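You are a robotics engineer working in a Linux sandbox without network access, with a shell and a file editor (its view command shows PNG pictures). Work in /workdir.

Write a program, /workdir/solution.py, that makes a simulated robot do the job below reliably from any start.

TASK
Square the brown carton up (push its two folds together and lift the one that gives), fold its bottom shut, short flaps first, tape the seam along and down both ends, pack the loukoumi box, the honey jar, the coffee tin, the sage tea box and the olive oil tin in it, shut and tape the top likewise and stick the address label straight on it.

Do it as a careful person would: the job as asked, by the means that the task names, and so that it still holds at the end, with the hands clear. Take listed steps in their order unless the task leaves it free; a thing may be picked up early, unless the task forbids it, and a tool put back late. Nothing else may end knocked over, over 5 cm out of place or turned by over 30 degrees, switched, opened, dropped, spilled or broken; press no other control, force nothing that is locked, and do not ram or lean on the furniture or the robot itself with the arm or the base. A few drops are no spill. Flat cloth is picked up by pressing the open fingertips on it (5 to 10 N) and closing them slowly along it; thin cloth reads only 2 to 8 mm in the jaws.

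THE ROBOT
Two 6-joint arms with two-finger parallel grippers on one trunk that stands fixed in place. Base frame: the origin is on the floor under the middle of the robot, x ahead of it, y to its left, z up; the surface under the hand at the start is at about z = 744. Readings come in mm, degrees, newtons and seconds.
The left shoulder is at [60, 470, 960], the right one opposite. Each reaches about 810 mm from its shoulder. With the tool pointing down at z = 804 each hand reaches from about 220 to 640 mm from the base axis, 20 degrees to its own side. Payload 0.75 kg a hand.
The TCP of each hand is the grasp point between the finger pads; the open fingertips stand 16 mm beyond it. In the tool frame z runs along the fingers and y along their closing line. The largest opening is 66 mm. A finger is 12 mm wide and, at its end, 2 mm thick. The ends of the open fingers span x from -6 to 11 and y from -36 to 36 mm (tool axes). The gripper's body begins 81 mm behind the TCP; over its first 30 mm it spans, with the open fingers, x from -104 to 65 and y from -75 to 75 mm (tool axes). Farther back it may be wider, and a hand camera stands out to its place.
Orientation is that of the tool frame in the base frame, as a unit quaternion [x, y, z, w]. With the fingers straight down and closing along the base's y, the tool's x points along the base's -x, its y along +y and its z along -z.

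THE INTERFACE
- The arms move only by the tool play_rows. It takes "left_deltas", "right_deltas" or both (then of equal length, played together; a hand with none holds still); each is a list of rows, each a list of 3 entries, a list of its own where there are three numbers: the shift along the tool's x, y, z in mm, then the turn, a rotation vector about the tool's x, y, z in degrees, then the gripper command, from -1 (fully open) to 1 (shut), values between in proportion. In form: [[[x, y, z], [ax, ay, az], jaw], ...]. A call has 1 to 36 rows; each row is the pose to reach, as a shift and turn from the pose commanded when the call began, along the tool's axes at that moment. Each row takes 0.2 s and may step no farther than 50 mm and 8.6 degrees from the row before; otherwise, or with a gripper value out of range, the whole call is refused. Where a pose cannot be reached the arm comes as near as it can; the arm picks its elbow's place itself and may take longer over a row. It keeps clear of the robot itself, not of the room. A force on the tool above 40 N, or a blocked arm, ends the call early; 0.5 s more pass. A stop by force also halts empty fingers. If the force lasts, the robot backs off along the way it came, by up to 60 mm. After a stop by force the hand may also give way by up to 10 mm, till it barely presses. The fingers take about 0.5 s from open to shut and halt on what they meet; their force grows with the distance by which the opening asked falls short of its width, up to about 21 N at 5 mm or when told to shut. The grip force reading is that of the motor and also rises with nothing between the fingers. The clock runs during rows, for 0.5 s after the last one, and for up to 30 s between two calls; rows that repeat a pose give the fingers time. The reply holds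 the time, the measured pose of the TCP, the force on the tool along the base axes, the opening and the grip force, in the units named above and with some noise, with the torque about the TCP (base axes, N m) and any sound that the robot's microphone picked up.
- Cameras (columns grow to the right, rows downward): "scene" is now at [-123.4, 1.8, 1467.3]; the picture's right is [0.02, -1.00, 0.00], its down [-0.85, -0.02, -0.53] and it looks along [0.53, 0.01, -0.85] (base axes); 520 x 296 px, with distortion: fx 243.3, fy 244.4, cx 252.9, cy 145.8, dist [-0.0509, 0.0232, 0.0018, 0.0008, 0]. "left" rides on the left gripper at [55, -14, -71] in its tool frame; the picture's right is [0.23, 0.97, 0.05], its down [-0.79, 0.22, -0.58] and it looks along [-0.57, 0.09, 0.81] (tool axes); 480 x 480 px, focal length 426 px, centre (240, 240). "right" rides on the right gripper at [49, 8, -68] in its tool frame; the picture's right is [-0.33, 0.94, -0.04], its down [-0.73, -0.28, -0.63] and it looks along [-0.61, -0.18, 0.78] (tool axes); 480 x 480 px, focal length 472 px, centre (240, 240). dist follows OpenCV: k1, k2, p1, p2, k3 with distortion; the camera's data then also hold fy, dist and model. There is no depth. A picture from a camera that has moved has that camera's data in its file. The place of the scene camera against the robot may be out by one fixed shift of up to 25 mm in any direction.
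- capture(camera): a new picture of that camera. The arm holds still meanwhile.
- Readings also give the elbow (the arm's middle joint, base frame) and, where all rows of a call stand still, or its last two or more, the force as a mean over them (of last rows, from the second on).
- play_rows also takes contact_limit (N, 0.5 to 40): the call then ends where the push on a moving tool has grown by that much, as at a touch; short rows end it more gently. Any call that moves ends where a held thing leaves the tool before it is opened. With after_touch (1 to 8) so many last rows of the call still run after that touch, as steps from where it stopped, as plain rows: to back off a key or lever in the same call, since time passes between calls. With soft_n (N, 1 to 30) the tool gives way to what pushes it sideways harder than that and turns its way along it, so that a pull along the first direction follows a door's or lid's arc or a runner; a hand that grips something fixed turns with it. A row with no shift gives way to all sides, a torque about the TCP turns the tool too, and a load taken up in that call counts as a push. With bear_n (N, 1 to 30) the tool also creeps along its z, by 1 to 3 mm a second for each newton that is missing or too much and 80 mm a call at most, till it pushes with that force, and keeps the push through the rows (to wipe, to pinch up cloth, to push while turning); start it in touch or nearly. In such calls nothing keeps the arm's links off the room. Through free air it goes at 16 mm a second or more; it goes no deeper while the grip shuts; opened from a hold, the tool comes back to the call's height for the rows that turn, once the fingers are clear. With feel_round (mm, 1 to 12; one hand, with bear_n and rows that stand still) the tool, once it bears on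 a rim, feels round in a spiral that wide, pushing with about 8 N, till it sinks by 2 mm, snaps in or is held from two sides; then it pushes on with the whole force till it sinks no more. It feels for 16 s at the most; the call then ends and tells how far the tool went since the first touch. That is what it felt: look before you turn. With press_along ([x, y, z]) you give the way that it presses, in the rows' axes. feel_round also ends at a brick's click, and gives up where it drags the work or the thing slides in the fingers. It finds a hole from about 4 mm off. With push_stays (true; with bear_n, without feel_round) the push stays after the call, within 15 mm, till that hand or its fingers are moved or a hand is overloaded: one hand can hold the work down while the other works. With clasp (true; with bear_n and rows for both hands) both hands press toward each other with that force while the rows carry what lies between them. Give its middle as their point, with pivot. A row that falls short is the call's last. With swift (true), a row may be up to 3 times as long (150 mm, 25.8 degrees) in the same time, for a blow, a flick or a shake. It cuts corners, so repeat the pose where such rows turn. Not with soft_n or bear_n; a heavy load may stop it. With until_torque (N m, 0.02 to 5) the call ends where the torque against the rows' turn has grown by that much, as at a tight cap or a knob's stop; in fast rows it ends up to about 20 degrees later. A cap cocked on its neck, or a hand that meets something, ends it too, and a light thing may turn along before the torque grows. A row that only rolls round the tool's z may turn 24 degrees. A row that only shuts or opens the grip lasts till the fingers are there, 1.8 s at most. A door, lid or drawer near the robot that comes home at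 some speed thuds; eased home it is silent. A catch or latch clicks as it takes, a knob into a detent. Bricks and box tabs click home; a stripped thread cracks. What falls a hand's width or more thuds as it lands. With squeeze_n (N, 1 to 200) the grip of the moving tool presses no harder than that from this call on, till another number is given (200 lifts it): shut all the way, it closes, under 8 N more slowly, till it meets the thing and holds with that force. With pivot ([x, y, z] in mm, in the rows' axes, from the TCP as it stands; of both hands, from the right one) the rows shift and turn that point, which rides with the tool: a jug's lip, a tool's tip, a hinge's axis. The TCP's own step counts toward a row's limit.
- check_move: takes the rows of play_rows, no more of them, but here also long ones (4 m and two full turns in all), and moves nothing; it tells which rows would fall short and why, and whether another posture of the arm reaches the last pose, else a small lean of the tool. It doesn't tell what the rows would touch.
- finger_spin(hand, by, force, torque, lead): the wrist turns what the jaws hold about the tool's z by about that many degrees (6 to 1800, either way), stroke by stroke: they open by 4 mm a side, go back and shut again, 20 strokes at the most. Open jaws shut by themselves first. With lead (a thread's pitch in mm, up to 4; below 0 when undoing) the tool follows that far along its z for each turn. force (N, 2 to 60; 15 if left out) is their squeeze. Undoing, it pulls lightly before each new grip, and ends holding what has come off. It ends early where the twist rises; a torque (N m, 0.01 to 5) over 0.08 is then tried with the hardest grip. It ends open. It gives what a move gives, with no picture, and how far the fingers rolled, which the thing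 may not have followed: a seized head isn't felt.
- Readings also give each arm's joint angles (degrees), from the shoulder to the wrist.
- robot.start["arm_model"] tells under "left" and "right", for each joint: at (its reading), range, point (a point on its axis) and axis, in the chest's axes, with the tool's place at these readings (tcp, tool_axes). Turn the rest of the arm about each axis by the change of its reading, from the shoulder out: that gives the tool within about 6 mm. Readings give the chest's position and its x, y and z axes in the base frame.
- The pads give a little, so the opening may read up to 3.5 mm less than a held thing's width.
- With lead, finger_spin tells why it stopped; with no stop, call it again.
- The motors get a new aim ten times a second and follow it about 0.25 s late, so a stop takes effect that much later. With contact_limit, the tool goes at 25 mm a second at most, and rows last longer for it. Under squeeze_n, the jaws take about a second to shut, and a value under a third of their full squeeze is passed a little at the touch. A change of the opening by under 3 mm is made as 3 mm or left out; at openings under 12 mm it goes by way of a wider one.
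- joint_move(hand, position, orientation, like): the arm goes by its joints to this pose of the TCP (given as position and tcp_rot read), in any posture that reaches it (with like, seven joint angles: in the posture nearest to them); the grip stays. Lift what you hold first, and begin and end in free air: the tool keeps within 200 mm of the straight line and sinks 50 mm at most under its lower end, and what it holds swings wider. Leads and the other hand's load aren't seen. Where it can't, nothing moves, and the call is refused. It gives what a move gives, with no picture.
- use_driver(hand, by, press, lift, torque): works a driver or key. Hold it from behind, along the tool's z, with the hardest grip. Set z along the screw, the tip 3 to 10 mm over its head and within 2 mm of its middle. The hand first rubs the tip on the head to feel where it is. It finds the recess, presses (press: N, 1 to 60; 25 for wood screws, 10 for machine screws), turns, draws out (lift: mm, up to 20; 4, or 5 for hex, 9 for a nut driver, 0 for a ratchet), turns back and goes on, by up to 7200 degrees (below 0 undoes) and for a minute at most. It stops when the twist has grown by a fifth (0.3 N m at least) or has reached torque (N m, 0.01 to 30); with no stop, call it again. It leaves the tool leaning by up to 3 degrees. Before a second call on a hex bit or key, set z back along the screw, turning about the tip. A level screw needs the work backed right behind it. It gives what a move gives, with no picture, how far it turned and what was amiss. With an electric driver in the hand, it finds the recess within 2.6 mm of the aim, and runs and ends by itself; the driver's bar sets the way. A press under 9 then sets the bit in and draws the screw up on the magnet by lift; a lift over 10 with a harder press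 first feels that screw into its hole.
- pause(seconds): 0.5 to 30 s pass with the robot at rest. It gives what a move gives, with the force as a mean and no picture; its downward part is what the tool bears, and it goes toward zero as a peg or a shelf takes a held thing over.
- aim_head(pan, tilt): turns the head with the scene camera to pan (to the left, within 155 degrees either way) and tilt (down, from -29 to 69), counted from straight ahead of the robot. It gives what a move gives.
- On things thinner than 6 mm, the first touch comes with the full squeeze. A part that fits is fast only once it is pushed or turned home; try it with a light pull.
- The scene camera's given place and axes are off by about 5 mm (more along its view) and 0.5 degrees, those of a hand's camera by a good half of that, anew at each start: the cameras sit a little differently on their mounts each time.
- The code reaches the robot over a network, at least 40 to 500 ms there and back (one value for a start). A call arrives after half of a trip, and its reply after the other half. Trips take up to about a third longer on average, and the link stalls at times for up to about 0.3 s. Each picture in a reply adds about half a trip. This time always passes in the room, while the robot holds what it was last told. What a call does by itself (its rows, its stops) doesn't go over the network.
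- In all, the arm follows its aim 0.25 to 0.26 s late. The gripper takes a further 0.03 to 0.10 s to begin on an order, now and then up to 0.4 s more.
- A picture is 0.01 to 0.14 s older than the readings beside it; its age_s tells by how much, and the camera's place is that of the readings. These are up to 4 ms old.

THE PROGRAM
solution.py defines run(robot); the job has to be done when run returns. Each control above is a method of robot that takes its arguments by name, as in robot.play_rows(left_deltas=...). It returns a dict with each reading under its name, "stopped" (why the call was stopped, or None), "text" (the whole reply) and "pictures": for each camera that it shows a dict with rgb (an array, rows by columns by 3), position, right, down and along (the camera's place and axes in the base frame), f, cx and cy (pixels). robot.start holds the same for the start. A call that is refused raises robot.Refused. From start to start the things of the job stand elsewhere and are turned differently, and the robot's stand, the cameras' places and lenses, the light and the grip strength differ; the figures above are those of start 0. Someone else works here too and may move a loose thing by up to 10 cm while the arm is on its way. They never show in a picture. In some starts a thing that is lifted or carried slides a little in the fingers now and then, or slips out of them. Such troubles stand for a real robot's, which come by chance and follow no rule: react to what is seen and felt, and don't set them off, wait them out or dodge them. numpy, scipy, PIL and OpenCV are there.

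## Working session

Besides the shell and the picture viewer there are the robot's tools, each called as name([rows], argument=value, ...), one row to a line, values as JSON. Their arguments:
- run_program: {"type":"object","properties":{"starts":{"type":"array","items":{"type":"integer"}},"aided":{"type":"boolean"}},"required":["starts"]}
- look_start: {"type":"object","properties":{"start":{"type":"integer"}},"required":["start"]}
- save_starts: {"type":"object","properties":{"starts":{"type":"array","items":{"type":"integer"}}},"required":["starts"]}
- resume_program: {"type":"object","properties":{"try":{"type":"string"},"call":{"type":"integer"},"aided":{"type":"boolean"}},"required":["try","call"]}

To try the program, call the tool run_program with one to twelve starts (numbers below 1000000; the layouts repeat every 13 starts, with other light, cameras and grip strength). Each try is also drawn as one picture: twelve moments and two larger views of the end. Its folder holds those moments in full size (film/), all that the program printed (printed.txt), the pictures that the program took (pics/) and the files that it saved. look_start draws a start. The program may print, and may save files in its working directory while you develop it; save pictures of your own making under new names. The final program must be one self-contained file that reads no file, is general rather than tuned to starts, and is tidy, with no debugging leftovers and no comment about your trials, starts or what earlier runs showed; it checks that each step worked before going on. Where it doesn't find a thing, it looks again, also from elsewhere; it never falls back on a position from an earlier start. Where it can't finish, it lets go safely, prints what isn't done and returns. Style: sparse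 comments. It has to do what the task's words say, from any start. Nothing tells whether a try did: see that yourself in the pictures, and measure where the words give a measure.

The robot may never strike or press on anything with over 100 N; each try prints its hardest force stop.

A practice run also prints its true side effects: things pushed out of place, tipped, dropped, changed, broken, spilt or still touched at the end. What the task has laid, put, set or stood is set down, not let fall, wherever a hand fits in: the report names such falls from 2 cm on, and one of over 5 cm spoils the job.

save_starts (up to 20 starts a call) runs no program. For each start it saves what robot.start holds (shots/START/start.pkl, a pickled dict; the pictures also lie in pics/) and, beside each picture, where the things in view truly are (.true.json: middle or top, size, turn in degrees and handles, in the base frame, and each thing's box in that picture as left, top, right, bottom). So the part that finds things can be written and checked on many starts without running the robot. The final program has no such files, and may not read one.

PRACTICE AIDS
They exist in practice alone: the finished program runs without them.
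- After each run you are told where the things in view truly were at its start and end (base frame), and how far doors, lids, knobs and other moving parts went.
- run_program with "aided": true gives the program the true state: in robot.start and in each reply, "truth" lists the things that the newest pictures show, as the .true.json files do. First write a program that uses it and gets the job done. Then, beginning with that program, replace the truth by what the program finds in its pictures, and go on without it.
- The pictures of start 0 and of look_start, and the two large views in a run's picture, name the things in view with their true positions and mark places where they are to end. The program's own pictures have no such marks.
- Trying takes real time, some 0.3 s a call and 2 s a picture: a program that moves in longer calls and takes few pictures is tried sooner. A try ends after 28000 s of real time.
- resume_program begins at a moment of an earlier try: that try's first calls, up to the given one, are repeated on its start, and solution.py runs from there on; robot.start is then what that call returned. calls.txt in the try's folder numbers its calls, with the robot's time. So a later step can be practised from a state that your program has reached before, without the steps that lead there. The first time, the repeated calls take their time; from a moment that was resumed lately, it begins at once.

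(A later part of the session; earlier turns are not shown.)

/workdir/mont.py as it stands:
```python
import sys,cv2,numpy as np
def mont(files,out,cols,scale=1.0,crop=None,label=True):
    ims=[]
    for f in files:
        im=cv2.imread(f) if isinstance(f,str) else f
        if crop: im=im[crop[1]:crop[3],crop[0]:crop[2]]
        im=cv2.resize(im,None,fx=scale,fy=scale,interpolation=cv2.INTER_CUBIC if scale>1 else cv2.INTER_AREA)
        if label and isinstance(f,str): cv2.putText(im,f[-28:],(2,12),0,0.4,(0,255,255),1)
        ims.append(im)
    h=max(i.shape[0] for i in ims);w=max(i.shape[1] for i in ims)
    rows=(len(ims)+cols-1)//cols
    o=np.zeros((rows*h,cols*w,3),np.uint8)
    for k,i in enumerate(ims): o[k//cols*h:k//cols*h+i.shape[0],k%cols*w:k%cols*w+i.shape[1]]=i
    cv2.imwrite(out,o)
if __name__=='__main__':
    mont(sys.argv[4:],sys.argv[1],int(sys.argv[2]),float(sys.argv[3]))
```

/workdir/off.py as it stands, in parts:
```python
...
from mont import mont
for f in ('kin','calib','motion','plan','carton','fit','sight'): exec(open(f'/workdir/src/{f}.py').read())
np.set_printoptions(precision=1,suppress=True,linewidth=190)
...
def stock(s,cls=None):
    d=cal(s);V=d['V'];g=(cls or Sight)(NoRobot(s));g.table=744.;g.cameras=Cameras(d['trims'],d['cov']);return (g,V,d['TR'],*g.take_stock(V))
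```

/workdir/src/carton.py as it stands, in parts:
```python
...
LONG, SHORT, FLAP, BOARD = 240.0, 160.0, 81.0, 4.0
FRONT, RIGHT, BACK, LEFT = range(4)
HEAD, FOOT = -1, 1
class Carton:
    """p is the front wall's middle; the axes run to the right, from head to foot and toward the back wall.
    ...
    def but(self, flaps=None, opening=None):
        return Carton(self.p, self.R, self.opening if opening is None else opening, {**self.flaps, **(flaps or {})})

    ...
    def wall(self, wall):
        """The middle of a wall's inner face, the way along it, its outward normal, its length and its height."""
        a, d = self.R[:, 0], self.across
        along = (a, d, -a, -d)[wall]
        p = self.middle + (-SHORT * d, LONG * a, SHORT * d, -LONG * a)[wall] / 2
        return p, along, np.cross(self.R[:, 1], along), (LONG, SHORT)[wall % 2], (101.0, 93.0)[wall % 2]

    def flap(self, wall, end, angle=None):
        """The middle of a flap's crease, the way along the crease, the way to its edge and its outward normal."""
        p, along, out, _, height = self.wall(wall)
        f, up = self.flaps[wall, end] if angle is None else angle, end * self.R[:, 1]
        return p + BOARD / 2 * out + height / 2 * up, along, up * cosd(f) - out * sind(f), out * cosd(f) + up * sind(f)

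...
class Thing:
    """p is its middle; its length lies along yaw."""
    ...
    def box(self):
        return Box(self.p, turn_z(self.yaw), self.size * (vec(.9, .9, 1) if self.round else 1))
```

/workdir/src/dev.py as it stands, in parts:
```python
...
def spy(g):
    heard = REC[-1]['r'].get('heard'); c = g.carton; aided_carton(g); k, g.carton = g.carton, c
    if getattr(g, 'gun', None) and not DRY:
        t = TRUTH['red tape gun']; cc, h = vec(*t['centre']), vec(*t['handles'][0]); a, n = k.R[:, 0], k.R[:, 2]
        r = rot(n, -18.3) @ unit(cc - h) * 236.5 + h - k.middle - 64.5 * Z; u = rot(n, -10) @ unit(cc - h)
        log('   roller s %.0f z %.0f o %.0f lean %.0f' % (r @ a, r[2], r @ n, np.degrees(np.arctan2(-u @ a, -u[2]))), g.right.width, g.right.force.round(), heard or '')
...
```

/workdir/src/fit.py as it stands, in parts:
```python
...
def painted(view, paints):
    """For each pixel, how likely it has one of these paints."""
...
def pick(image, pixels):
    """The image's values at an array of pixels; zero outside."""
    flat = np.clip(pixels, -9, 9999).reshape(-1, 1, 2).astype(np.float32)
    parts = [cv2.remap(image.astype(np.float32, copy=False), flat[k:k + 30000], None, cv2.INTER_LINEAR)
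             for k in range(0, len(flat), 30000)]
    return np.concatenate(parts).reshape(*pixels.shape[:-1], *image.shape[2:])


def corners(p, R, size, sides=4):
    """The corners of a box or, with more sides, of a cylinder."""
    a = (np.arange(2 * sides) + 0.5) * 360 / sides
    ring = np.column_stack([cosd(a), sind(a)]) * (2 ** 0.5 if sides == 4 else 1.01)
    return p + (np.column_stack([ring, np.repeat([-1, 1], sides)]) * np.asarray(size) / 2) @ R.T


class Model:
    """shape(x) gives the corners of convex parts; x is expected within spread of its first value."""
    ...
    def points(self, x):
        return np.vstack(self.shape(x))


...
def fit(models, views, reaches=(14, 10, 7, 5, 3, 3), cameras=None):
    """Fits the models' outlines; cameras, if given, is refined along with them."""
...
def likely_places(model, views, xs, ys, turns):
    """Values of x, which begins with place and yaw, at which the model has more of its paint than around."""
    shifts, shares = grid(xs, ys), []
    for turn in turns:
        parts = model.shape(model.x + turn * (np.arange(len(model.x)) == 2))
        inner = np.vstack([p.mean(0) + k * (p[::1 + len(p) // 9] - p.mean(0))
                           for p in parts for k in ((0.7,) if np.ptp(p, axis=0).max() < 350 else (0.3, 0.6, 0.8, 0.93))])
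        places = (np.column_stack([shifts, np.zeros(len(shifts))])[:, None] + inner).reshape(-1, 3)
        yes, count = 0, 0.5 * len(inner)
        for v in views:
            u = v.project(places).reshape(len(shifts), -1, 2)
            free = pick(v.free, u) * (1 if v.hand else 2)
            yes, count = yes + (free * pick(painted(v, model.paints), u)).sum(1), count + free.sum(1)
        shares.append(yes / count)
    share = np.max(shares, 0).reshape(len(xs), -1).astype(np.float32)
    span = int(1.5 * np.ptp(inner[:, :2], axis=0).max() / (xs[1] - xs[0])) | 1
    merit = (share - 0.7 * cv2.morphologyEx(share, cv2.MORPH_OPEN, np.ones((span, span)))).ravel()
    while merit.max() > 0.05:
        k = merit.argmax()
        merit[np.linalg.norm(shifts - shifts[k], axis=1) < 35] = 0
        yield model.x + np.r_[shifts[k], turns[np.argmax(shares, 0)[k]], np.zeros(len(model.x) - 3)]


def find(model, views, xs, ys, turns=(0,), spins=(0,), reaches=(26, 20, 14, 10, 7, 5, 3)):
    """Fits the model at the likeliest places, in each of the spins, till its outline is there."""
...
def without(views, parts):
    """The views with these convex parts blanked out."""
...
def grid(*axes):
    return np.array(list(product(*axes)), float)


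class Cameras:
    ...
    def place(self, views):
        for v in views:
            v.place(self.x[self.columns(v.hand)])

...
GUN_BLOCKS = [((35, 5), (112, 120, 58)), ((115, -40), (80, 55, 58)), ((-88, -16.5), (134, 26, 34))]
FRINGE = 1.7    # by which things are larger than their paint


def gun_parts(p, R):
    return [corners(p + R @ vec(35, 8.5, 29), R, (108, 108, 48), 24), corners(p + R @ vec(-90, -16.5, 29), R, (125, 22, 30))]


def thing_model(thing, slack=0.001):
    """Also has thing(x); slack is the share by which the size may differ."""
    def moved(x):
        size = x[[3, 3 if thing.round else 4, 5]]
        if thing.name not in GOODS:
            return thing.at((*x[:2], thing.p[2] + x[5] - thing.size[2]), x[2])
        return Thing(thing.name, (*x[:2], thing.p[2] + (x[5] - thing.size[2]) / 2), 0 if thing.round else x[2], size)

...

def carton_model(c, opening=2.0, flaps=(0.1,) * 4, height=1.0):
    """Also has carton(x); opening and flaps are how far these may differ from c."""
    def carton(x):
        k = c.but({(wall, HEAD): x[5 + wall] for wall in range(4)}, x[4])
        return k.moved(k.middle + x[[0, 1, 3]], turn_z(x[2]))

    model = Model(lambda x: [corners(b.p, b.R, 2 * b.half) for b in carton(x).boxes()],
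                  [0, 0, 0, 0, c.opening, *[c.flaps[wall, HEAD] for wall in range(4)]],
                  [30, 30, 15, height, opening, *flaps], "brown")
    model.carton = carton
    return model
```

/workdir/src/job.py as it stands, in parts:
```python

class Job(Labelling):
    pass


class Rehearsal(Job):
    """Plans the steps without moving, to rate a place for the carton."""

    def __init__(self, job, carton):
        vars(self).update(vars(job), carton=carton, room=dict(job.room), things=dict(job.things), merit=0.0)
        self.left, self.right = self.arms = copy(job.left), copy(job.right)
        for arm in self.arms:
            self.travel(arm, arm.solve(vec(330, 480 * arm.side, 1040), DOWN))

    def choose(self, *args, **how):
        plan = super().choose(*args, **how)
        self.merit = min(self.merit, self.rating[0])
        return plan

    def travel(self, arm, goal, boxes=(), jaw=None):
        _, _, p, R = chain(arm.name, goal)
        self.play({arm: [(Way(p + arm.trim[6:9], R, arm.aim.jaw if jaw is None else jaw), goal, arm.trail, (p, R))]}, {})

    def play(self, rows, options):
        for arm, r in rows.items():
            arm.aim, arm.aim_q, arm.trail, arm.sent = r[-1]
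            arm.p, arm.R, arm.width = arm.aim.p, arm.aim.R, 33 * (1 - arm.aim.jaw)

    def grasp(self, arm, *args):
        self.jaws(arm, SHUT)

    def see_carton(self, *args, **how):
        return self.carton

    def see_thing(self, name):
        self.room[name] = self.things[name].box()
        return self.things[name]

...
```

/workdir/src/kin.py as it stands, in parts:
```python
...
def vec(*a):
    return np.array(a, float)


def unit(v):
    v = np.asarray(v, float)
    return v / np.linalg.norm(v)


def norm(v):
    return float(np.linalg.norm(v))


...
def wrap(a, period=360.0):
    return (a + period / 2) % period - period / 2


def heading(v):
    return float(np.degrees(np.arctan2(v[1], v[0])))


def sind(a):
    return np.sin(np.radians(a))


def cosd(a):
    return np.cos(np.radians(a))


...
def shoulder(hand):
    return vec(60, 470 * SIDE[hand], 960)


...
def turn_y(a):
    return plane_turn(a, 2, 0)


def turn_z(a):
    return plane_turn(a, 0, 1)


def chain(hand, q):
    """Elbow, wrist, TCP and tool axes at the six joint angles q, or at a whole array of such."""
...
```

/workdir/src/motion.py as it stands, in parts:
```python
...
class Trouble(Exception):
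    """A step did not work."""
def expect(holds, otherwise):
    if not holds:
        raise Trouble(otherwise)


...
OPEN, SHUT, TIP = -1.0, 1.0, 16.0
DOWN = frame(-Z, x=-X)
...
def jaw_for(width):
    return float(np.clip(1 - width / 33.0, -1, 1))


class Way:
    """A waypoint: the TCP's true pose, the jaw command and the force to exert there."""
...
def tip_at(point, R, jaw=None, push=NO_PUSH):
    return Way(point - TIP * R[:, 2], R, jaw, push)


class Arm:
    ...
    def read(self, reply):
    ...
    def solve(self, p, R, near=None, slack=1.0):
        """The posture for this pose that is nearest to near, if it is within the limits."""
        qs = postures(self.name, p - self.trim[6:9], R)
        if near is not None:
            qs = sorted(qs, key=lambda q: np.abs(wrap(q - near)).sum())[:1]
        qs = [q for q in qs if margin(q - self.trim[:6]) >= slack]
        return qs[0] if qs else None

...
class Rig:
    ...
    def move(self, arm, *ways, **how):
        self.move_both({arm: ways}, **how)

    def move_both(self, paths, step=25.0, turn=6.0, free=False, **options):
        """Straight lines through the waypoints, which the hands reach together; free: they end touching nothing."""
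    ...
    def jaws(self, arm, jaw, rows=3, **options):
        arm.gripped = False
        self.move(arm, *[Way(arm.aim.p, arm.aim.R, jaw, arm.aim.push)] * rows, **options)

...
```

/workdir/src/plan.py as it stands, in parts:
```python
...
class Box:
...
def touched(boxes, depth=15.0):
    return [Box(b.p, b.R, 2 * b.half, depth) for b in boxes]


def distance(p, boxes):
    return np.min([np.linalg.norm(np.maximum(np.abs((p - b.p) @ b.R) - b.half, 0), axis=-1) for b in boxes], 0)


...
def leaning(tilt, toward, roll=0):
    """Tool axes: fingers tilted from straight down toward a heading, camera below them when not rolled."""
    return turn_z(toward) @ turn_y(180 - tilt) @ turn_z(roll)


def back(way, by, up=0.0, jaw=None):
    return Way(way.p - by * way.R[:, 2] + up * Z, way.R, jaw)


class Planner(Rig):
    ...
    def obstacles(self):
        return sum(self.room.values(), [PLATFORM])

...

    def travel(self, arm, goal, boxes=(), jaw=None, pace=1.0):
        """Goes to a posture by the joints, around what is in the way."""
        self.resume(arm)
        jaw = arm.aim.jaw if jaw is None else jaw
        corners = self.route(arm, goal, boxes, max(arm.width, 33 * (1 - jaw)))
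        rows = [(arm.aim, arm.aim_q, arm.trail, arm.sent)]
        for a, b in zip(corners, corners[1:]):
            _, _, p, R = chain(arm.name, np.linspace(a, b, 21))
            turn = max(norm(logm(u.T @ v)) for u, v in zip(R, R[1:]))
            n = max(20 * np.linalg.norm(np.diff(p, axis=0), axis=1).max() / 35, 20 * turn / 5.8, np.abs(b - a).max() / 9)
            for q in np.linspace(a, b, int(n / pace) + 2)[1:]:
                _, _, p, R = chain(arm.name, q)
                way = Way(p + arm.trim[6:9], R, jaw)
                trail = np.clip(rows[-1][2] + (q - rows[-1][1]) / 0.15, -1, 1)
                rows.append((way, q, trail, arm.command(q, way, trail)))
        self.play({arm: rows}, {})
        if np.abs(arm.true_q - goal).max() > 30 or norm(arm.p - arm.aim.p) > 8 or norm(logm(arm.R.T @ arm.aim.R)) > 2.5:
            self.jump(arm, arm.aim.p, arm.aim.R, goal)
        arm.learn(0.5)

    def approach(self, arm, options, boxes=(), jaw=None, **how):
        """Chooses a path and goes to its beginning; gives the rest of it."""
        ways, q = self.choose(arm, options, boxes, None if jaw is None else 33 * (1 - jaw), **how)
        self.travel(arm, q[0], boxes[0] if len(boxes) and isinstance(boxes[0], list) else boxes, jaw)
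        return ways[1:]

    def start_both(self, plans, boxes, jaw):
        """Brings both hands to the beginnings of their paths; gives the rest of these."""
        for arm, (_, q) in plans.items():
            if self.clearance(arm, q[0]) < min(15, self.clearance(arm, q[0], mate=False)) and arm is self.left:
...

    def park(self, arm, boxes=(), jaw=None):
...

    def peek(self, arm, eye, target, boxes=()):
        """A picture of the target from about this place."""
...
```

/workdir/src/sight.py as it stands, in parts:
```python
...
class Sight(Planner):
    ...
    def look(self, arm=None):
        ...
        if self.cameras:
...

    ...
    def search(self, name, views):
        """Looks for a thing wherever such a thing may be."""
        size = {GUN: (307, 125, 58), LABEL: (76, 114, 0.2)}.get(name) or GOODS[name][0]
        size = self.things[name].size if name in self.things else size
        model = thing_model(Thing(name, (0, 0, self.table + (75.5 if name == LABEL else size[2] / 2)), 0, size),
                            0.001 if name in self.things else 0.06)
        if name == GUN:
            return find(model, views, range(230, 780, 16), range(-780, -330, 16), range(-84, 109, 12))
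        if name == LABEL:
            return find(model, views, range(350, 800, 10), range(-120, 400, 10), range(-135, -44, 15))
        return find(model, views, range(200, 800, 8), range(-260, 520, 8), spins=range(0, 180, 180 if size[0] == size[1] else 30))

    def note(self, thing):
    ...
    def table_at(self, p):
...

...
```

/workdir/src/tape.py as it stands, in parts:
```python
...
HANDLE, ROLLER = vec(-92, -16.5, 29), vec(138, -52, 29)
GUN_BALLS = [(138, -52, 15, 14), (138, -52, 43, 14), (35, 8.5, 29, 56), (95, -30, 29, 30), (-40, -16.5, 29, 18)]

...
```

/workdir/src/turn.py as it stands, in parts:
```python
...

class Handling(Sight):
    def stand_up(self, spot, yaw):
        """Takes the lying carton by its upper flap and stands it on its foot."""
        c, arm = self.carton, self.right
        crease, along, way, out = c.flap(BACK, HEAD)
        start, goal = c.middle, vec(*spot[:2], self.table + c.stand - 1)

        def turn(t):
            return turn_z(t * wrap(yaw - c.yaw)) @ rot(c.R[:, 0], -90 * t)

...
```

View /workdir/v/a.png

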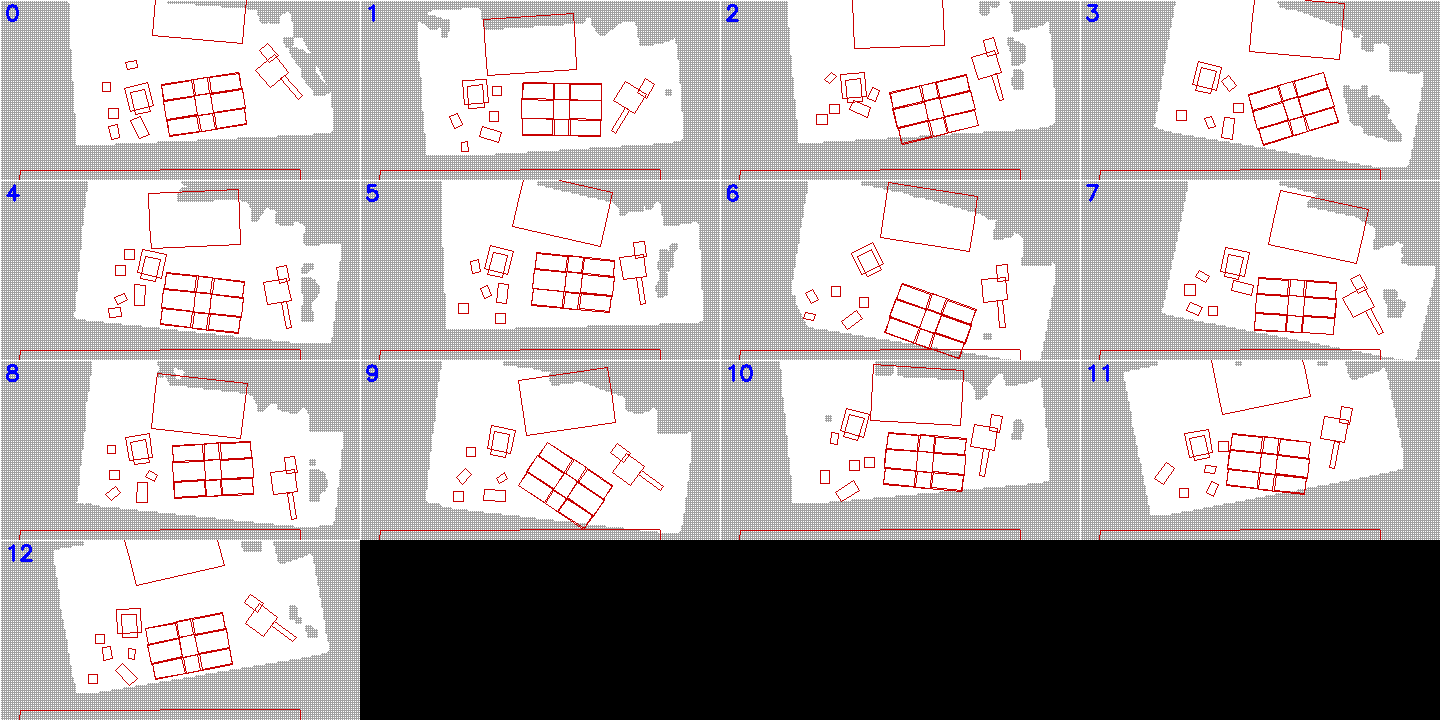

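```bash
cd /workdir && python3 - <<'E'
s=open('src/sight.py').read()
s=s.replace("range(-84, 109, 12))","range(-84, 109, 12), range(-80, 81, 20))")
s+='''
    def glance(self, target, radius):
        """Pictures from the head and from each hand that faces the target."""
        views = [self.look()]
        for arm in self.arms:
            to = (target - arm.p) @ arm.R - arm.mount[0]
            if unit(to) @ arm.mount[1][:, 2] > cosd(24 + np.degrees(np.arctan2(radius, norm(to)))):
                views.append(self.look(arm))
        return views

    def others(self, name=None):
        """The shapes of what stands on the table, but for one thing."""
        models = [thing_model(thing) for key, thing in self.things.items() if key != name and key in self.room]
        return [part for m in models for part in m.shape(m.x)]

    def see_carton(self, opening=1.5):
        c = self.carton
        flaps = [0.1 if c.flaps[wall, HEAD] == 90 else 2 + c.flaps[wall, HEAD] / 8 for wall in range(4)]
        model, views = carton_model(c, opening, flaps), without(self.glance(c.middle, 110), self.others())
        best = copy(model)
        fit([best], views, (26, 20, 14, 10, 7, 5, 3))
        if best.match < 0.5:
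            span = range(-140, 141, 14)
            best = max(best, find(model, views, span, span, range(-30, 31, 10)), key=lambda m: m.match)
        expect(best.match > 0.3, "the carton is not as expected")
        self.carton = best.carton(best.x)
        return self.carton

    def see_thing(self, name):
        """Where the thing is now; if it has been moved, the hands have a closer look."""
        if name in self.things:
            model = thing_model(self.things[name])
            fit([model], without([self.look()], carton_parts(self.carton)), (12, 8, 5))
            if model.match > 0.4 and norm((model.x - model.mean)[:2]) < 6 or model.tries < 12:
                return self.note(self.things[name])
        return self.seek(name)

    def seek(self, name):
        boxes, views = self.carton.boxes() + [Box((500, 0, self.table), np.eye(3), (900, 2000, 160))], []
        self.room.pop(name, None)
        for arm in self.arms:
            self.park(arm, self.carton.boxes(), OPEN)
        views.append(self.look())
        for sight in ([], [(400, 250), (600, 200)], [(400, -100), (600, -100), (450, -550)]):
            for x, y in sight:
                at = vec(x, y, self.table)
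                views.append(self.peek(self.left if y > 0 else self.right, at + vec(-90, 0, 380), at, boxes))
            model = self.search(name, without(views, carton_parts(self.carton) + self.others(name)))
            if model.match > 0.25:
                at = model.thing(model.x).p
                arm = self.left if at[1] > 0 else self.right
                for side in (-40, 40):
                    eye = at + 130 * turn_z(heading(shoulder(arm.name) - at) + side)[:, 0] + 240 * Z
                    views.append(self.peek(arm, eye, at, boxes))
                self.park(arm, boxes)
                model = self.search(name, without(views, carton_parts(self.carton)))
                if model.match > 0.4:
                    return self.note(model.thing(model.x))
        raise Trouble(f"the {name} is not to be seen")

    def confirm(self, arm, thing):
        """By how much the thing lies off its noted place, as the hand above it sees it."""
        model = thing_model(thing)
        model.spread[:3] = 6
        fit([model], without([self.look(arm)], carton_parts(self.carton)), (14, 10, 6, 4, 3))
        expect(model.match > 0.3 or model.tries < 15, f"the {thing.name} is no longer there")
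        return model.thing(model.x).p - thing.p

    def see_gun(self):
        """How the gun hangs in the jaws."""
        arm, (p, R) = self.right, self.gun

        def hang(x):
            return turn_y(x[2]) @ p + vec(x[0], 0, x[1]), turn_y(x[2]) @ R

        def shape(x):
            p, R = hang(x)
            return gun_parts(arm.p + arm.R @ p, arm.R @ R)

        model, arm.held = Model(shape, [0, 0, 0], [4, 4, 6], "orange", "red"), []
        fit([model], self.glance(model.points(model.x).mean(0), 60), (26, 20, 14, 10, 7, 5, 3))
        expect(model.match > 0.3, "the tape gun is not in the hand as expected")
        p, R = self.gun = hang(model.x)
        arm.held = [(*(p + R @ ball[:3]), ball[3]) for ball in GUN_BALLS]
'''
open('src/sight.py','w').write(s)
s=open('src/tape.py').read()
l=[k for k in s.split('\n') if k.startswith('GUN_BALLS')][0]
open('src/tape.py','w').write(s.replace(l+'\n',''))
s=open('src/fit.py').read()
s=s.replace('FRINGE = 1.7',l+'\nFRINGE = 1.7')
s=s.replace('''def carton_model(c, opening=2.0, flaps=(0.1,) * 4, height=1.0):''','''def carton_parts(c):
    return [corners(b.p, b.R, 2 * b.half) for b in c.boxes()]


def carton_model(c, opening, flaps=(0.1,) * 4, height=0.02):''').replace("[corners(b.p, b.R, 2 * b.half) for b in carton(x).boxes()]","carton_parts(carton(x))")
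open('src/fit.py','w').write(s)
open('src/turn.py','w').write(open('src/turn.py').read().replace('Handling(Sight)','Handling(Squaring)')) if 0 else None
E
sed -i 's/Handling(Sight)/Handling(Squaring)/' src/turn.py; sed -i 's/sight,turn/sight,square,turn/' mk
cat > src/square.py <<'E'


# ---------------------------------------------------------------- squaring up

# Opening, lift of the right fold and push between the folds.
UNFOLDING = [(3, 0, 0), (3, 0, 6), (3, 14, 8), (12, 0, 15), (17, 0, 15), (26, 0, 8), (38, 0, 4), (52, 0, 3), (66, 0, 3),
             (80, 0, 3), (94, 0, 3)]
GIVEN = 7


class Squaring(Sight):
    def drag(self, goal):
        """Slides the flat carton under the right fingertips."""
        c, arm = self.carton, self.right
        shift, by = (goal.middle - c.middle) * [1, 1, 0], wrap(goal.yaw - c.yaw)
        steps = [(0, 70, 0), (0, 12, 0), (0, 4, 7), (0.5, 4, 7), (1, 4, 7), (1, 12, 0), (1, 70, 0)]
        options = [[tip_at(vec(*(c.middle + t * shift)[:2], self.table + 4 + up), leaning(0, toward + t * by),
                           push=push * (0.5 * (t > 0) * shift / (norm(shift) + 5) - Z)) for t, up, push in steps]
                   for toward in range(0, 360, 30)]
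        self.move(arm, *self.approach(arm, options, touched(c.boxes(), 30), OPEN), step=7, turn=2)
        self.park(arm, goal.boxes())
        self.carton = goal
        self.see_carton(0.1)

    def plan_unfolding(self, vigour):
        """The left fingertips stop their fold; the right ones take theirs on the lower pad."""
        c, plans = self.carton, []
        a, b, _ = c.R.T

        def left_tilt(first, opening):
            return np.interp(opening, (30, 85), (first, 46))

        def stage(slide, opening):
            k = c.but(opening=opening)
            return k.moved(k.middle + np.interp(opening, (30, 85), (0, slide)) * a)

        def stop(n, slide, first, opening, lift, push, out=0, up=0):
            tilt = left_tilt(first, opening)
            at = stage(slide, opening).p - (120 + 4 * sind(opening) + 6 * cosd(tilt) + out) * a + n * b
            return tip_at(vec(*at[:2], self.table + 7 * sind(tilt) + up), leaning(tilt, c.yaw), jaw_for(44),
                          (push + vigour * (push > 10)) * a - 4 * (up == 0) * Z)

        def scoop(n, slide, tilt, roll, opening, lift, push, out=0, up=0, press=0):
            p, along, normal, _, _ = stage(slide, opening).wall(RIGHT)
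            R, gape = leaning(tilt, c.yaw + 180, roll), 19 / sind(tilt)
            lower = p + 80 * along + BOARD * normal + 5 * R[:, 2] + n * b + out * a + (lift + up) * Z
            down = press or 3 * (opening < 5 and lift + up == 0)
            return tip_at(lower + gape / 2 * np.sign(R[2, 1]) * R[:, 1], R, jaw_for(gape),
                          -(push + vigour * (push > 10)) * a - down * Z)

        steps = [(3, 0, 0, 14, 95), (3, 0, 0, 14, 14), (3, 0, 0, 14), *UNFOLDING]
        for n, slide in product((-25, 0, 25), (90, 45)):
            boxes = [touched(stage(slide, s[0]).boxes(), 50) for s in steps]
            with suppress(Trouble):
                tilts = vec(14, 20, 25)
                left = self.choose(self.left, [[stop(n, slide, tilt, *s) for s in steps] for tilt in tilts], boxes, 44,
                                   0.2 * tilts - 2.8, room=8, mate=False)
                merit = self.rating[0] + 0.3 * min(left[1][:, 2].min() - 60, 0)
                leans = list(product((42, 34, 26), (90, -90)))
                right = self.choose(self.right, [[scoop(n, slide, *lean, *s) for s in steps + [(94, -12, 3, 0, 0, 8)]]
                                                 for lean in leans], boxes + boxes[-1:], 40,
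                                    np.array([0.1 * (42 - tilt) for tilt, _ in leans]), room=8, mate=False)
                plans.append((merit + self.rating[0], {self.left: left, self.right: right}))
        expect(plans, "no room to push the carton's folds together")
        self.rating = max(plans, key=lambda plan: plan[0])
        return self.rating[1]

    def unfold(self, vigour=0):
        c, plans = self.carton, self.plan_unfolding(vigour)
        paths = self.start_both(plans, c.boxes(), jaw_for(44))
        self.move_both({arm: ways[:1] for arm, ways in paths.items()}, step=12, free=True)
        self.move_both({arm: ways[1:3] for arm, ways in paths.items()}, step=4)
        self.spy()
        self.move_both({arm: ways[3:6] for arm, ways in paths.items()}, step=4)
        self.spy()
        self.move_both({arm: ways[6:2 + GIVEN] for arm, ways in paths.items()}, step=4)
        self.spy()
        self.move_both({arm: ways[2 + GIVEN:] for arm, ways in paths.items()}, step=6)
        fold = self.left.tip + 8 * c.R[:, 0]
        self.carton = Carton(c.p + ((fold - c.p) @ c.R[:, 0] + 120) * c.R[:, 0], c.R, 92)
        self.spy()
        self.move(self.left, back(self.left.aim, 14), back(self.left.aim, 30, 70), step=10)
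        self.see_carton(4)

    def lock(self):
        """Folds in the left short flap, which keeps the walls from springing back."""
        c, arm = self.carton, self.left
        angles = vec(-35, 0, 30, 60, 90, 110, 85, 50, 20)

        def on(angle, height, dip, last, roll):
            crease, _, way, out = c.flap(LEFT, HEAD, angle)
            return tip_at(crease + 62 * way + 3 * out + height * Z,
                          leaning(90 - dip, c.yaw + np.interp(angle, (30, 110), (last - 30, last)), roll),
                          push=-max(0, angle - 30) / 25 * out)

        options = [[on(angle, *kind) for angle in angles]
                   for kind in product((10, 40), (8, 22, 36), (45, 58, 70), range(0, 360, 45))]
        boxes = [c.but({(LEFT, HEAD): max(angle, 60 * (k > 5))}).boxes((LEFT, HEAD), depth=45) for k, angle in enumerate(angles)]
        self.move(arm, *self.approach(arm, options, boxes, SHUT, room=8, least=0), step=8)
        self.spy()
        self.move_both({arm: [back(arm.aim, 50)], self.right: [back(self.right.aim, 0, 6), back(self.right.aim, 40, -15),
                                                              back(self.right.aim, 110, -15)]}, step=6)
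        self.carton = c.but({(LEFT, HEAD): 55}, 83)
        self.see_carton(5)
E
python3 - <<'E'
s=open('/workdir/src/job.py').read()
s=s.replace("def travel(self, arm, goal, boxes=(), jaw=None):","def travel(self, arm, goal, boxes=(), jaw=None, pace=1.0):").replace('''        self.room[name] = self.things[name].box()
        return self.things[name]''','''        return self.note(self.things[name])''')
open('/workdir/src/job.py','w').write(s)
s=open('/workdir/off.py').read()
s=s.replace("'fit','sight')","'fit','sight','square','turn','pack','shut','tape','label','job')")
s+='''def job(s):
    g=Job.__new__(Job);vars(g).update(pickle.load(open(f'/workdir/cal/g{s}.pkl','rb')));return g
'''
open('/workdir/off.py','w').write(s)
E
python3 t.py 3; cat > t3.py <<'E'
from off import *
import time
for s in map(int,sys.argv[1:]):
    g=job(s);r=Rehearsal(g,g.carton);t=time.time();o=[]
    try:
        r.plan_unfolding(0);o.append(r.rating[0]);r.unfold();r.merit=0;r.lock();o.append(r.merit)
    except Trouble as e: o.append(e)
    print(s,o,'%.1fs'%(time.time()-t))
E
./par t3.py
```

```text
3 C -3 -5 2 T 0|r -19 17 -1|a 1 -6 1|l 0 -3 1 s 1 2 0|h 0 -4 1 s 1 0|c 3 -4 1 s -1 1|s 0 -5 1 s 1 1 0|o 1 -4 1 s -1 1 -1 |L 738 -273 -5 0.67
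0 [np.float64(-8.41941232479294), np.float64(-9.88527978849624)] 0.6s
1 [np.float64(-9.37351863268868), np.float64(-10.15014109539532)] 0.8s
2 [np.float64(-10.989503896126903), Trouble('no room for the left hand (-7 mm)')] 0.7s
3 [np.float64(-20.6609680323324), Trouble('no room for the left hand (-8 mm)')] 0.7s
4 [np.float64(-6.705884909798977), np.float64(-6.889241295023831)] 0.7s
5 [Trouble("no room to push the carton's folds together")] 0.1s
6 [np.float64(-19.236914105164782), np.float64(-5.2364123692519495)] 0.8s
7 [np.float64(-15.459585235053943), np.float64(-4.670611117108793)] 0.6s
8 [Trouble("no room to push the carton's folds together")] 0.1s
9 [Trouble("no room to push the carton's folds together")] 0.1s
10 [Trouble("no room to push the carton's folds together")] 0.1s
11 [Trouble("no room to push the carton's folds together")] 0.1s
12 [np.float64(-7.278002822524562), np.float64(-13.763136019169242)] 0.6s
```

```bash
cd /workdir && sed -i 's/range(-84, 109, 12), range(-80, 81, 20))/range(-84, 109, 12), range(-160, 181, 20))/' src/sight.py && python3 - <<'E'
from off import *
g,V,TR,flat,L,M=stock(3);print(TR[GUN]['yaw'],TR[GUN]['centre'],M[0].x,M[0].match,M[0].hits)
rest=without(V,flat.shape(flat.x));m=thing_model(Thing(GUN,(0,0,g.table+29),0,(307,125,58)))
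for _,x in zip(range(5),likely_places(m,rest,range(230, 780, 16), range(-780, -330, 16), range(-84, 109, 12))): print(x)
E
```

```text
40.0 [426.0, -562.0, 771.0] [ 441.4 -499.  -103.2  307.   125.    55.9] 0.34098360655737703 312
[ 438. -348.   84.  307.  125.   58.]
[ 470. -444.   48.  307.  125.   58.]
[ 470. -364.   84.  307.  125.   58.]
[ 422. -508.   48.  307.  125.   58.]
[ 454. -396.   60.  307.  125.   58.]
```

```bash
cd /workdir && python3 - <<'E'
s=open('src/fit.py').read()
s=s.replace('''            free = pick(v.free, u) * (1 if v.hand else 2)
            yes, count = yes + (free * pick(painted(v, model.paints), u)).sum(1), count + free.sum(1)
''','''            yes = yes + pick(v.free * painted(v, model.paints), u).sum(1) * (1 if v.hand else 2)
            count = count + pick(0.3 + 0.7 * v.free, u).sum(1) * (1 if v.hand else 2)
''')
open('src/fit.py','w').write(s)
E
sed -i 's/range(-160, 181, 20)/range(-60, 61, 20)/' src/sight.py; ./par t.py | sed -E 's/ s [-0-9 ]*\|/|/g'
```

```text
0 C 3 -2 4 T 2|r 2 -1 2|a 4 -3 3|l 4 -1 3|h 5 -3 3|c 6 -3 3|s 5 -2 3|o 4 -3 3|L 817 -187 -5 0.55
1 C -3 0 3 T 1|r 0 0 1|a -3 1 -1|l -3 1 0|h -2 1 1|c -3 1 0|s -3 1 0|o -4 0 0|L 652 -59 4 0.82
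2 C 7 0 6 T 3|r 8 1 4|a 7 1 4|l 6 1 4|h 7 2 3|c 8 1 4|s 6 1 4|o 7 2 4|L 778 -97 2 0.52
3 C -3 -5 2 T 0|r -5 -2 -1|a 1 -6 1|l 0 -3 1|h 0 -4 1|c 3 -4 1|s 0 -5 1|o 2 -4 1|L 738 -273 -5 0.67
4 C 4 3 5 T 3|r 8 3 3|a 2 5 2|l 3 4 3|h 3 4 3|c 3 5 3|s 2 4 3|o 2 4 2|L 679 -179 2 0.57
5 C 0 -3 1 T -1|r 2 -3 -3|a 1 -5 -1|l 0 -4 1|h 0 -4 1|c 1 -4 0|s 1 -5 0|o 0 -4 -1|L 732 -186 -13 0.64
6 C 9 3 3 T 1|r 13 4 2|a 6 4 2|l 6 1 1|h 6 2 1|c 6 3 -1|s 3 4 1|o 4 2 1|L 691 -226 -9 0.54
7 C 6 3 5 T 3|r 12 5 5|a 2 7 3|l 3 6 3|h 1 3 3|c 0 5 3|s 0 4 3|o 1 6 4|L 642 -365 -12 0.44
8 C 1 -1 1 T -1|r 4 2 0|a 0 0 -1|l 0 -1 0|h 0 0 -1|c 0 -1 0|s 0 -1 0|o 1 0 0|L 646 -181 -7 0.76
9 C 3 2 2 T 0|r 3 3 3|a 4 1 0|l 4 2 -1|h 5 2 -1|c 5 2 -2|s 5 3 -1|o 4 2 -2|L 669 -255 8 0.56
10 C 0 1 3 T 1|r 3 1 1|a -2 3 1|l -2 1 2|h -2 1 2|c -2 2 2|s -3 1 2|o -3 2 1|L 698 -178 -3 0.70
11 C -5 0 3 T 1|r -5 0 3|a -4 0 0|l -4 1 0|h -4 1 1|c -4 1 1|s -4 1 1|o -4 1 0|L 784 -131 11 0.75
12 C 4 0 3 T 1|r 7 1 -2|a 4 0 0|l 4 0 1|h 4 0 1|c 4 1 1|s 4 0 2|o 4 0 1|L 835 -98 13 0.46
```

```bash
cd /workdir && cat > t3.py <<'E'
from off import *
g=job(0);g.room={}
for yaw in map(int,sys.argv[1:]):
  print('yaw',yaw,' y=',list(range(-40,-241,-40)))
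  for x in range(480,279,-40):
    o=''
    for y in range(-40,-241,-40):
        r=Rehearsal(g,Carton((x,y,g.table+4),turn_z(yaw),2.7));m=['--','--']
        try:
            r.plan_unfolding(0);m[0]='%2.0f'%-r.rating[0];r.unfold();r.merit=0;r.lock();m[1]='%2.0f'%-r.merit
        except Trouble as e: pass
        o+='  %s/%s'%tuple(m)
    print(x,o)
E
export OMP_NUM_THREADS=1 OPENBLAS_NUM_THREADS=1; python3 t3.py -65 -80 > /tmp/a.txt & python3 t3.py -95 -110 > /tmp/b.txt; wait; cat /tmp/a.txt /tmp/b.txt
```

```text
yaw -65  y= [-40, -80, -120, -160, -200, -240]
480   12/--  11/--  11/--  14/--  16/--  --/--
440   12/--  12/--  11/--  10/--  14/--  23/--
400   12/--  12/--  15/--  10/--  13/--  14/--
360   --/--  --/--  --/--  --/--  10/--  14/--
320   --/--  --/--  --/--  --/--  10/--  13/--
280   --/--  --/--  --/--  --/--  --/--  11/--
yaw -80  y= [-40, -80, -120, -160, -200, -240]
480    6/ 5   6/ 5   6/ 6  10/ 7  18/ 8  --/--
440    6/10   6/10   6/10   8/11  10/11  --/--
400    7/--   7/--   7/--   7/--  10/--  13/--
360    8/--   8/--   8/--   8/--   9/--  11/--
320   10/--  10/--  10/--   9/--   8/--  12/--
280   11/--  11/--  11/--  11/--  10/--  11/--
yaw -95  y= [-40, -80, -120, -160, -200, -240]
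480    6/ 5   7/ 5  10/ 5  19/ 5  --/--  --/--
440    6/ 5   6/ 5   7/ 5  10/ 5  20/ 5  --/--
400    7/ 5   7/ 5   6/ 5   7/ 5  10/ 5  --/--
360    7/ 5   7/ 5   7/ 5   6/ 5   9/ 5  13/ 5
320    7/11   7/11   7/11   6/11   7/11  10/11
280    8/--   8/--   7/--   7/--   7/--   9/--
yaw -110  y= [-40, -80, -120, -160, -200, -240]
480   11/ 5  19/ 5  --/--  --/--  --/--  --/--
440    8/ 5   9/ 5  15/ 5  --/--  --/--  --/--
400    8/ 5   8/ 5   9/ 5  14/ 5  --/--  --/--
360    8/ 5   8/ 5   8/ 5  12/ 5  17/ 5  --/--
320   11/ 6  10/ 6   9/ 5  12/ 5  18/ 5  --/--
280   --/--  --/--  --/--  21/ 6  25/ 5  --/--
```

```bash
cd /workdir && sed -i 's/(8, 22, 36), (45, 58, 70)/(8, 22, 36, 48), (35, 45, 58, 70)/' src/square.py && python3 - <<'E'
s=open('/workdir/src/job.py').read()
s=s.replace('''class Job(Labelling):
    pass
''','''class Job(Labelling):
    def best_place(self, places, steps, fair):
        """Of these cartons, each with a cost, the one at which the steps can be done best."""
        best = -np.inf, None
        for cost, c in sorted(places, key=lambda place: place[0])[:70]:
            if best[0] > fair - cost:
                break
            with suppress(Trouble):
                rehearsal = Rehearsal(self, c)
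                steps(rehearsal)
                best = max(best, (rehearsal.merit - cost, c), key=lambda b: b[0])
        self.rating = best
        return best[1]

    def free_slide(self, goal):
        """Whether the carton can be slid there without meeting anything."""
        c = self.carton
        rim = np.vstack([b.p + (grid((-1, -.5, 0, .5, 1), (-1, 0, 1), [0]) * b.half) @ b.R.T for b in c.boxes()]) - c.middle
        path = np.array([c.middle + t * (goal.middle - c.middle) + rim @ turn_z(t * wrap(goal.yaw - c.yaw)).T
                         for t in np.linspace(0, 1, 5)])
        gaps = np.array([distance(path, [b]).min(1) for b in self.obstacles()])
        return (gaps >= np.minimum(gaps[:, :1] - 1, 18)).all()

    def place_for_squaring(self):
        c, places = self.carton, []
        for dx, dy, yaw in product(range(-140, 141, 35), range(-140, 141, 35), (c.yaw, -82, -92, -102)):
            k = c.moved(c.middle + vec(dx, dy, 0), turn_z(yaw - c.yaw))
            stretch = norm(k.p - 120 * k.R[:, 0] - shoulder("left"))
            if stretch < 720 and all(self.table_at(k.p + k.R @ vec(s, -55, 0)) > 8 for s in (-130, 80, 290)) and self.free_slide(k):
                away = np.hypot(dx, dy) + 3 * abs(yaw - c.yaw)
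                places.append((1.5 * (away > 0) + 0.015 * away + 0.05 * max(stretch - 640, 0) + 0.1 * abs(yaw + 92), k))
        return self.best_place(places, lambda job: (job.unfold(), job.lock()), -13)
''')
a=s.index('class Rehearsal');b=s.index('    def play(')
s=s[:a]+'''class Rehearsal(Job):
    """Plans the steps without moving, to rate a place for the carton."""

    def __init__(self, job, carton):
        vars(self).update(vars(job), carton=carton, room=dict(job.room), things=dict(job.things), merit=0.0, ratings={})
        self.left, self.right = self.arms = copy(job.left), copy(job.right)
        for arm in self.arms:
            self.travel(arm, arm.solve(vec(330, 480 * arm.side, 1040), DOWN))

    def choose(self, *args, **how):
        ways, q = super().choose(*args, **how)
        self.ratings[tuple(q[0])] = self.rating[0]
        return ways, q

    def travel(self, arm, goal, boxes=(), jaw=None, pace=1.0):
        self.merit += self.ratings.get(tuple(goal), 0)
        _, _, p, R = chain(arm.name, goal)
        self.play({arm: [(Way(p + arm.trim[6:9], R, arm.aim.jaw if jaw is None else jaw), goal, arm.trail, (p, R))]}, {})

'''+s[b:]
open('/workdir/src/job.py','w').write(s)
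E
cat > t3.py <<'E'
from off import *
import time
for s in map(int,sys.argv[1:]):
    g=job(s);t=time.time();k=g.place_for_squaring()
    print(s,k and (k.p[:2].round(),(k.middle-g.carton.middle)[:2],round(k.yaw-g.carton.yaw)),'%.1f %.1fs'%(g.rating[0],time.time()-t))
E
./par t3.py | sed 's/array//g'
```

```text
0 (([ 410., -141.]), ([-70.,  -0.]), -11) -18.2 9.2s
1 (([ 455., -129.]), ([0., 0.]), -1) -18.5 19.5s
2 (([ 421., -156.]), ([-35.,  35.]), -15) -17.3 3.7s
3 (([ 354., -151.]), ([-105.,   35.]), -19) -17.6 2.1s
4 (([ 394., -133.]), ([0., 0.]), 0) -14.0 0.9s
5 (([ 384., -152.]), ([-105.,   35.]), 4) -14.8 1.5s
6 (([ 346., -175.]), ([35.,  0.]), 7) -17.9 18.2s
7 (([ 374., -199.]), ([0., 0.]), 0) -18.5 2.2s
8 (([ 313., -148.]), ([-140.,   35.]), -5) -18.0 13.2s
9 (([ 374., -113.]), ([ 0., 35.]), 32) -19.4 3.7s
10 (([ 424., -111.]), ([-70.,  35.]), 3) -14.3 0.8s
11 (([ 449., -134.]), ([-35., -70.]), 4) -20.0 4.8s
12 (([ 457., -100.]), ([ -0., -35.]), -3) -20.7 16.3s
```

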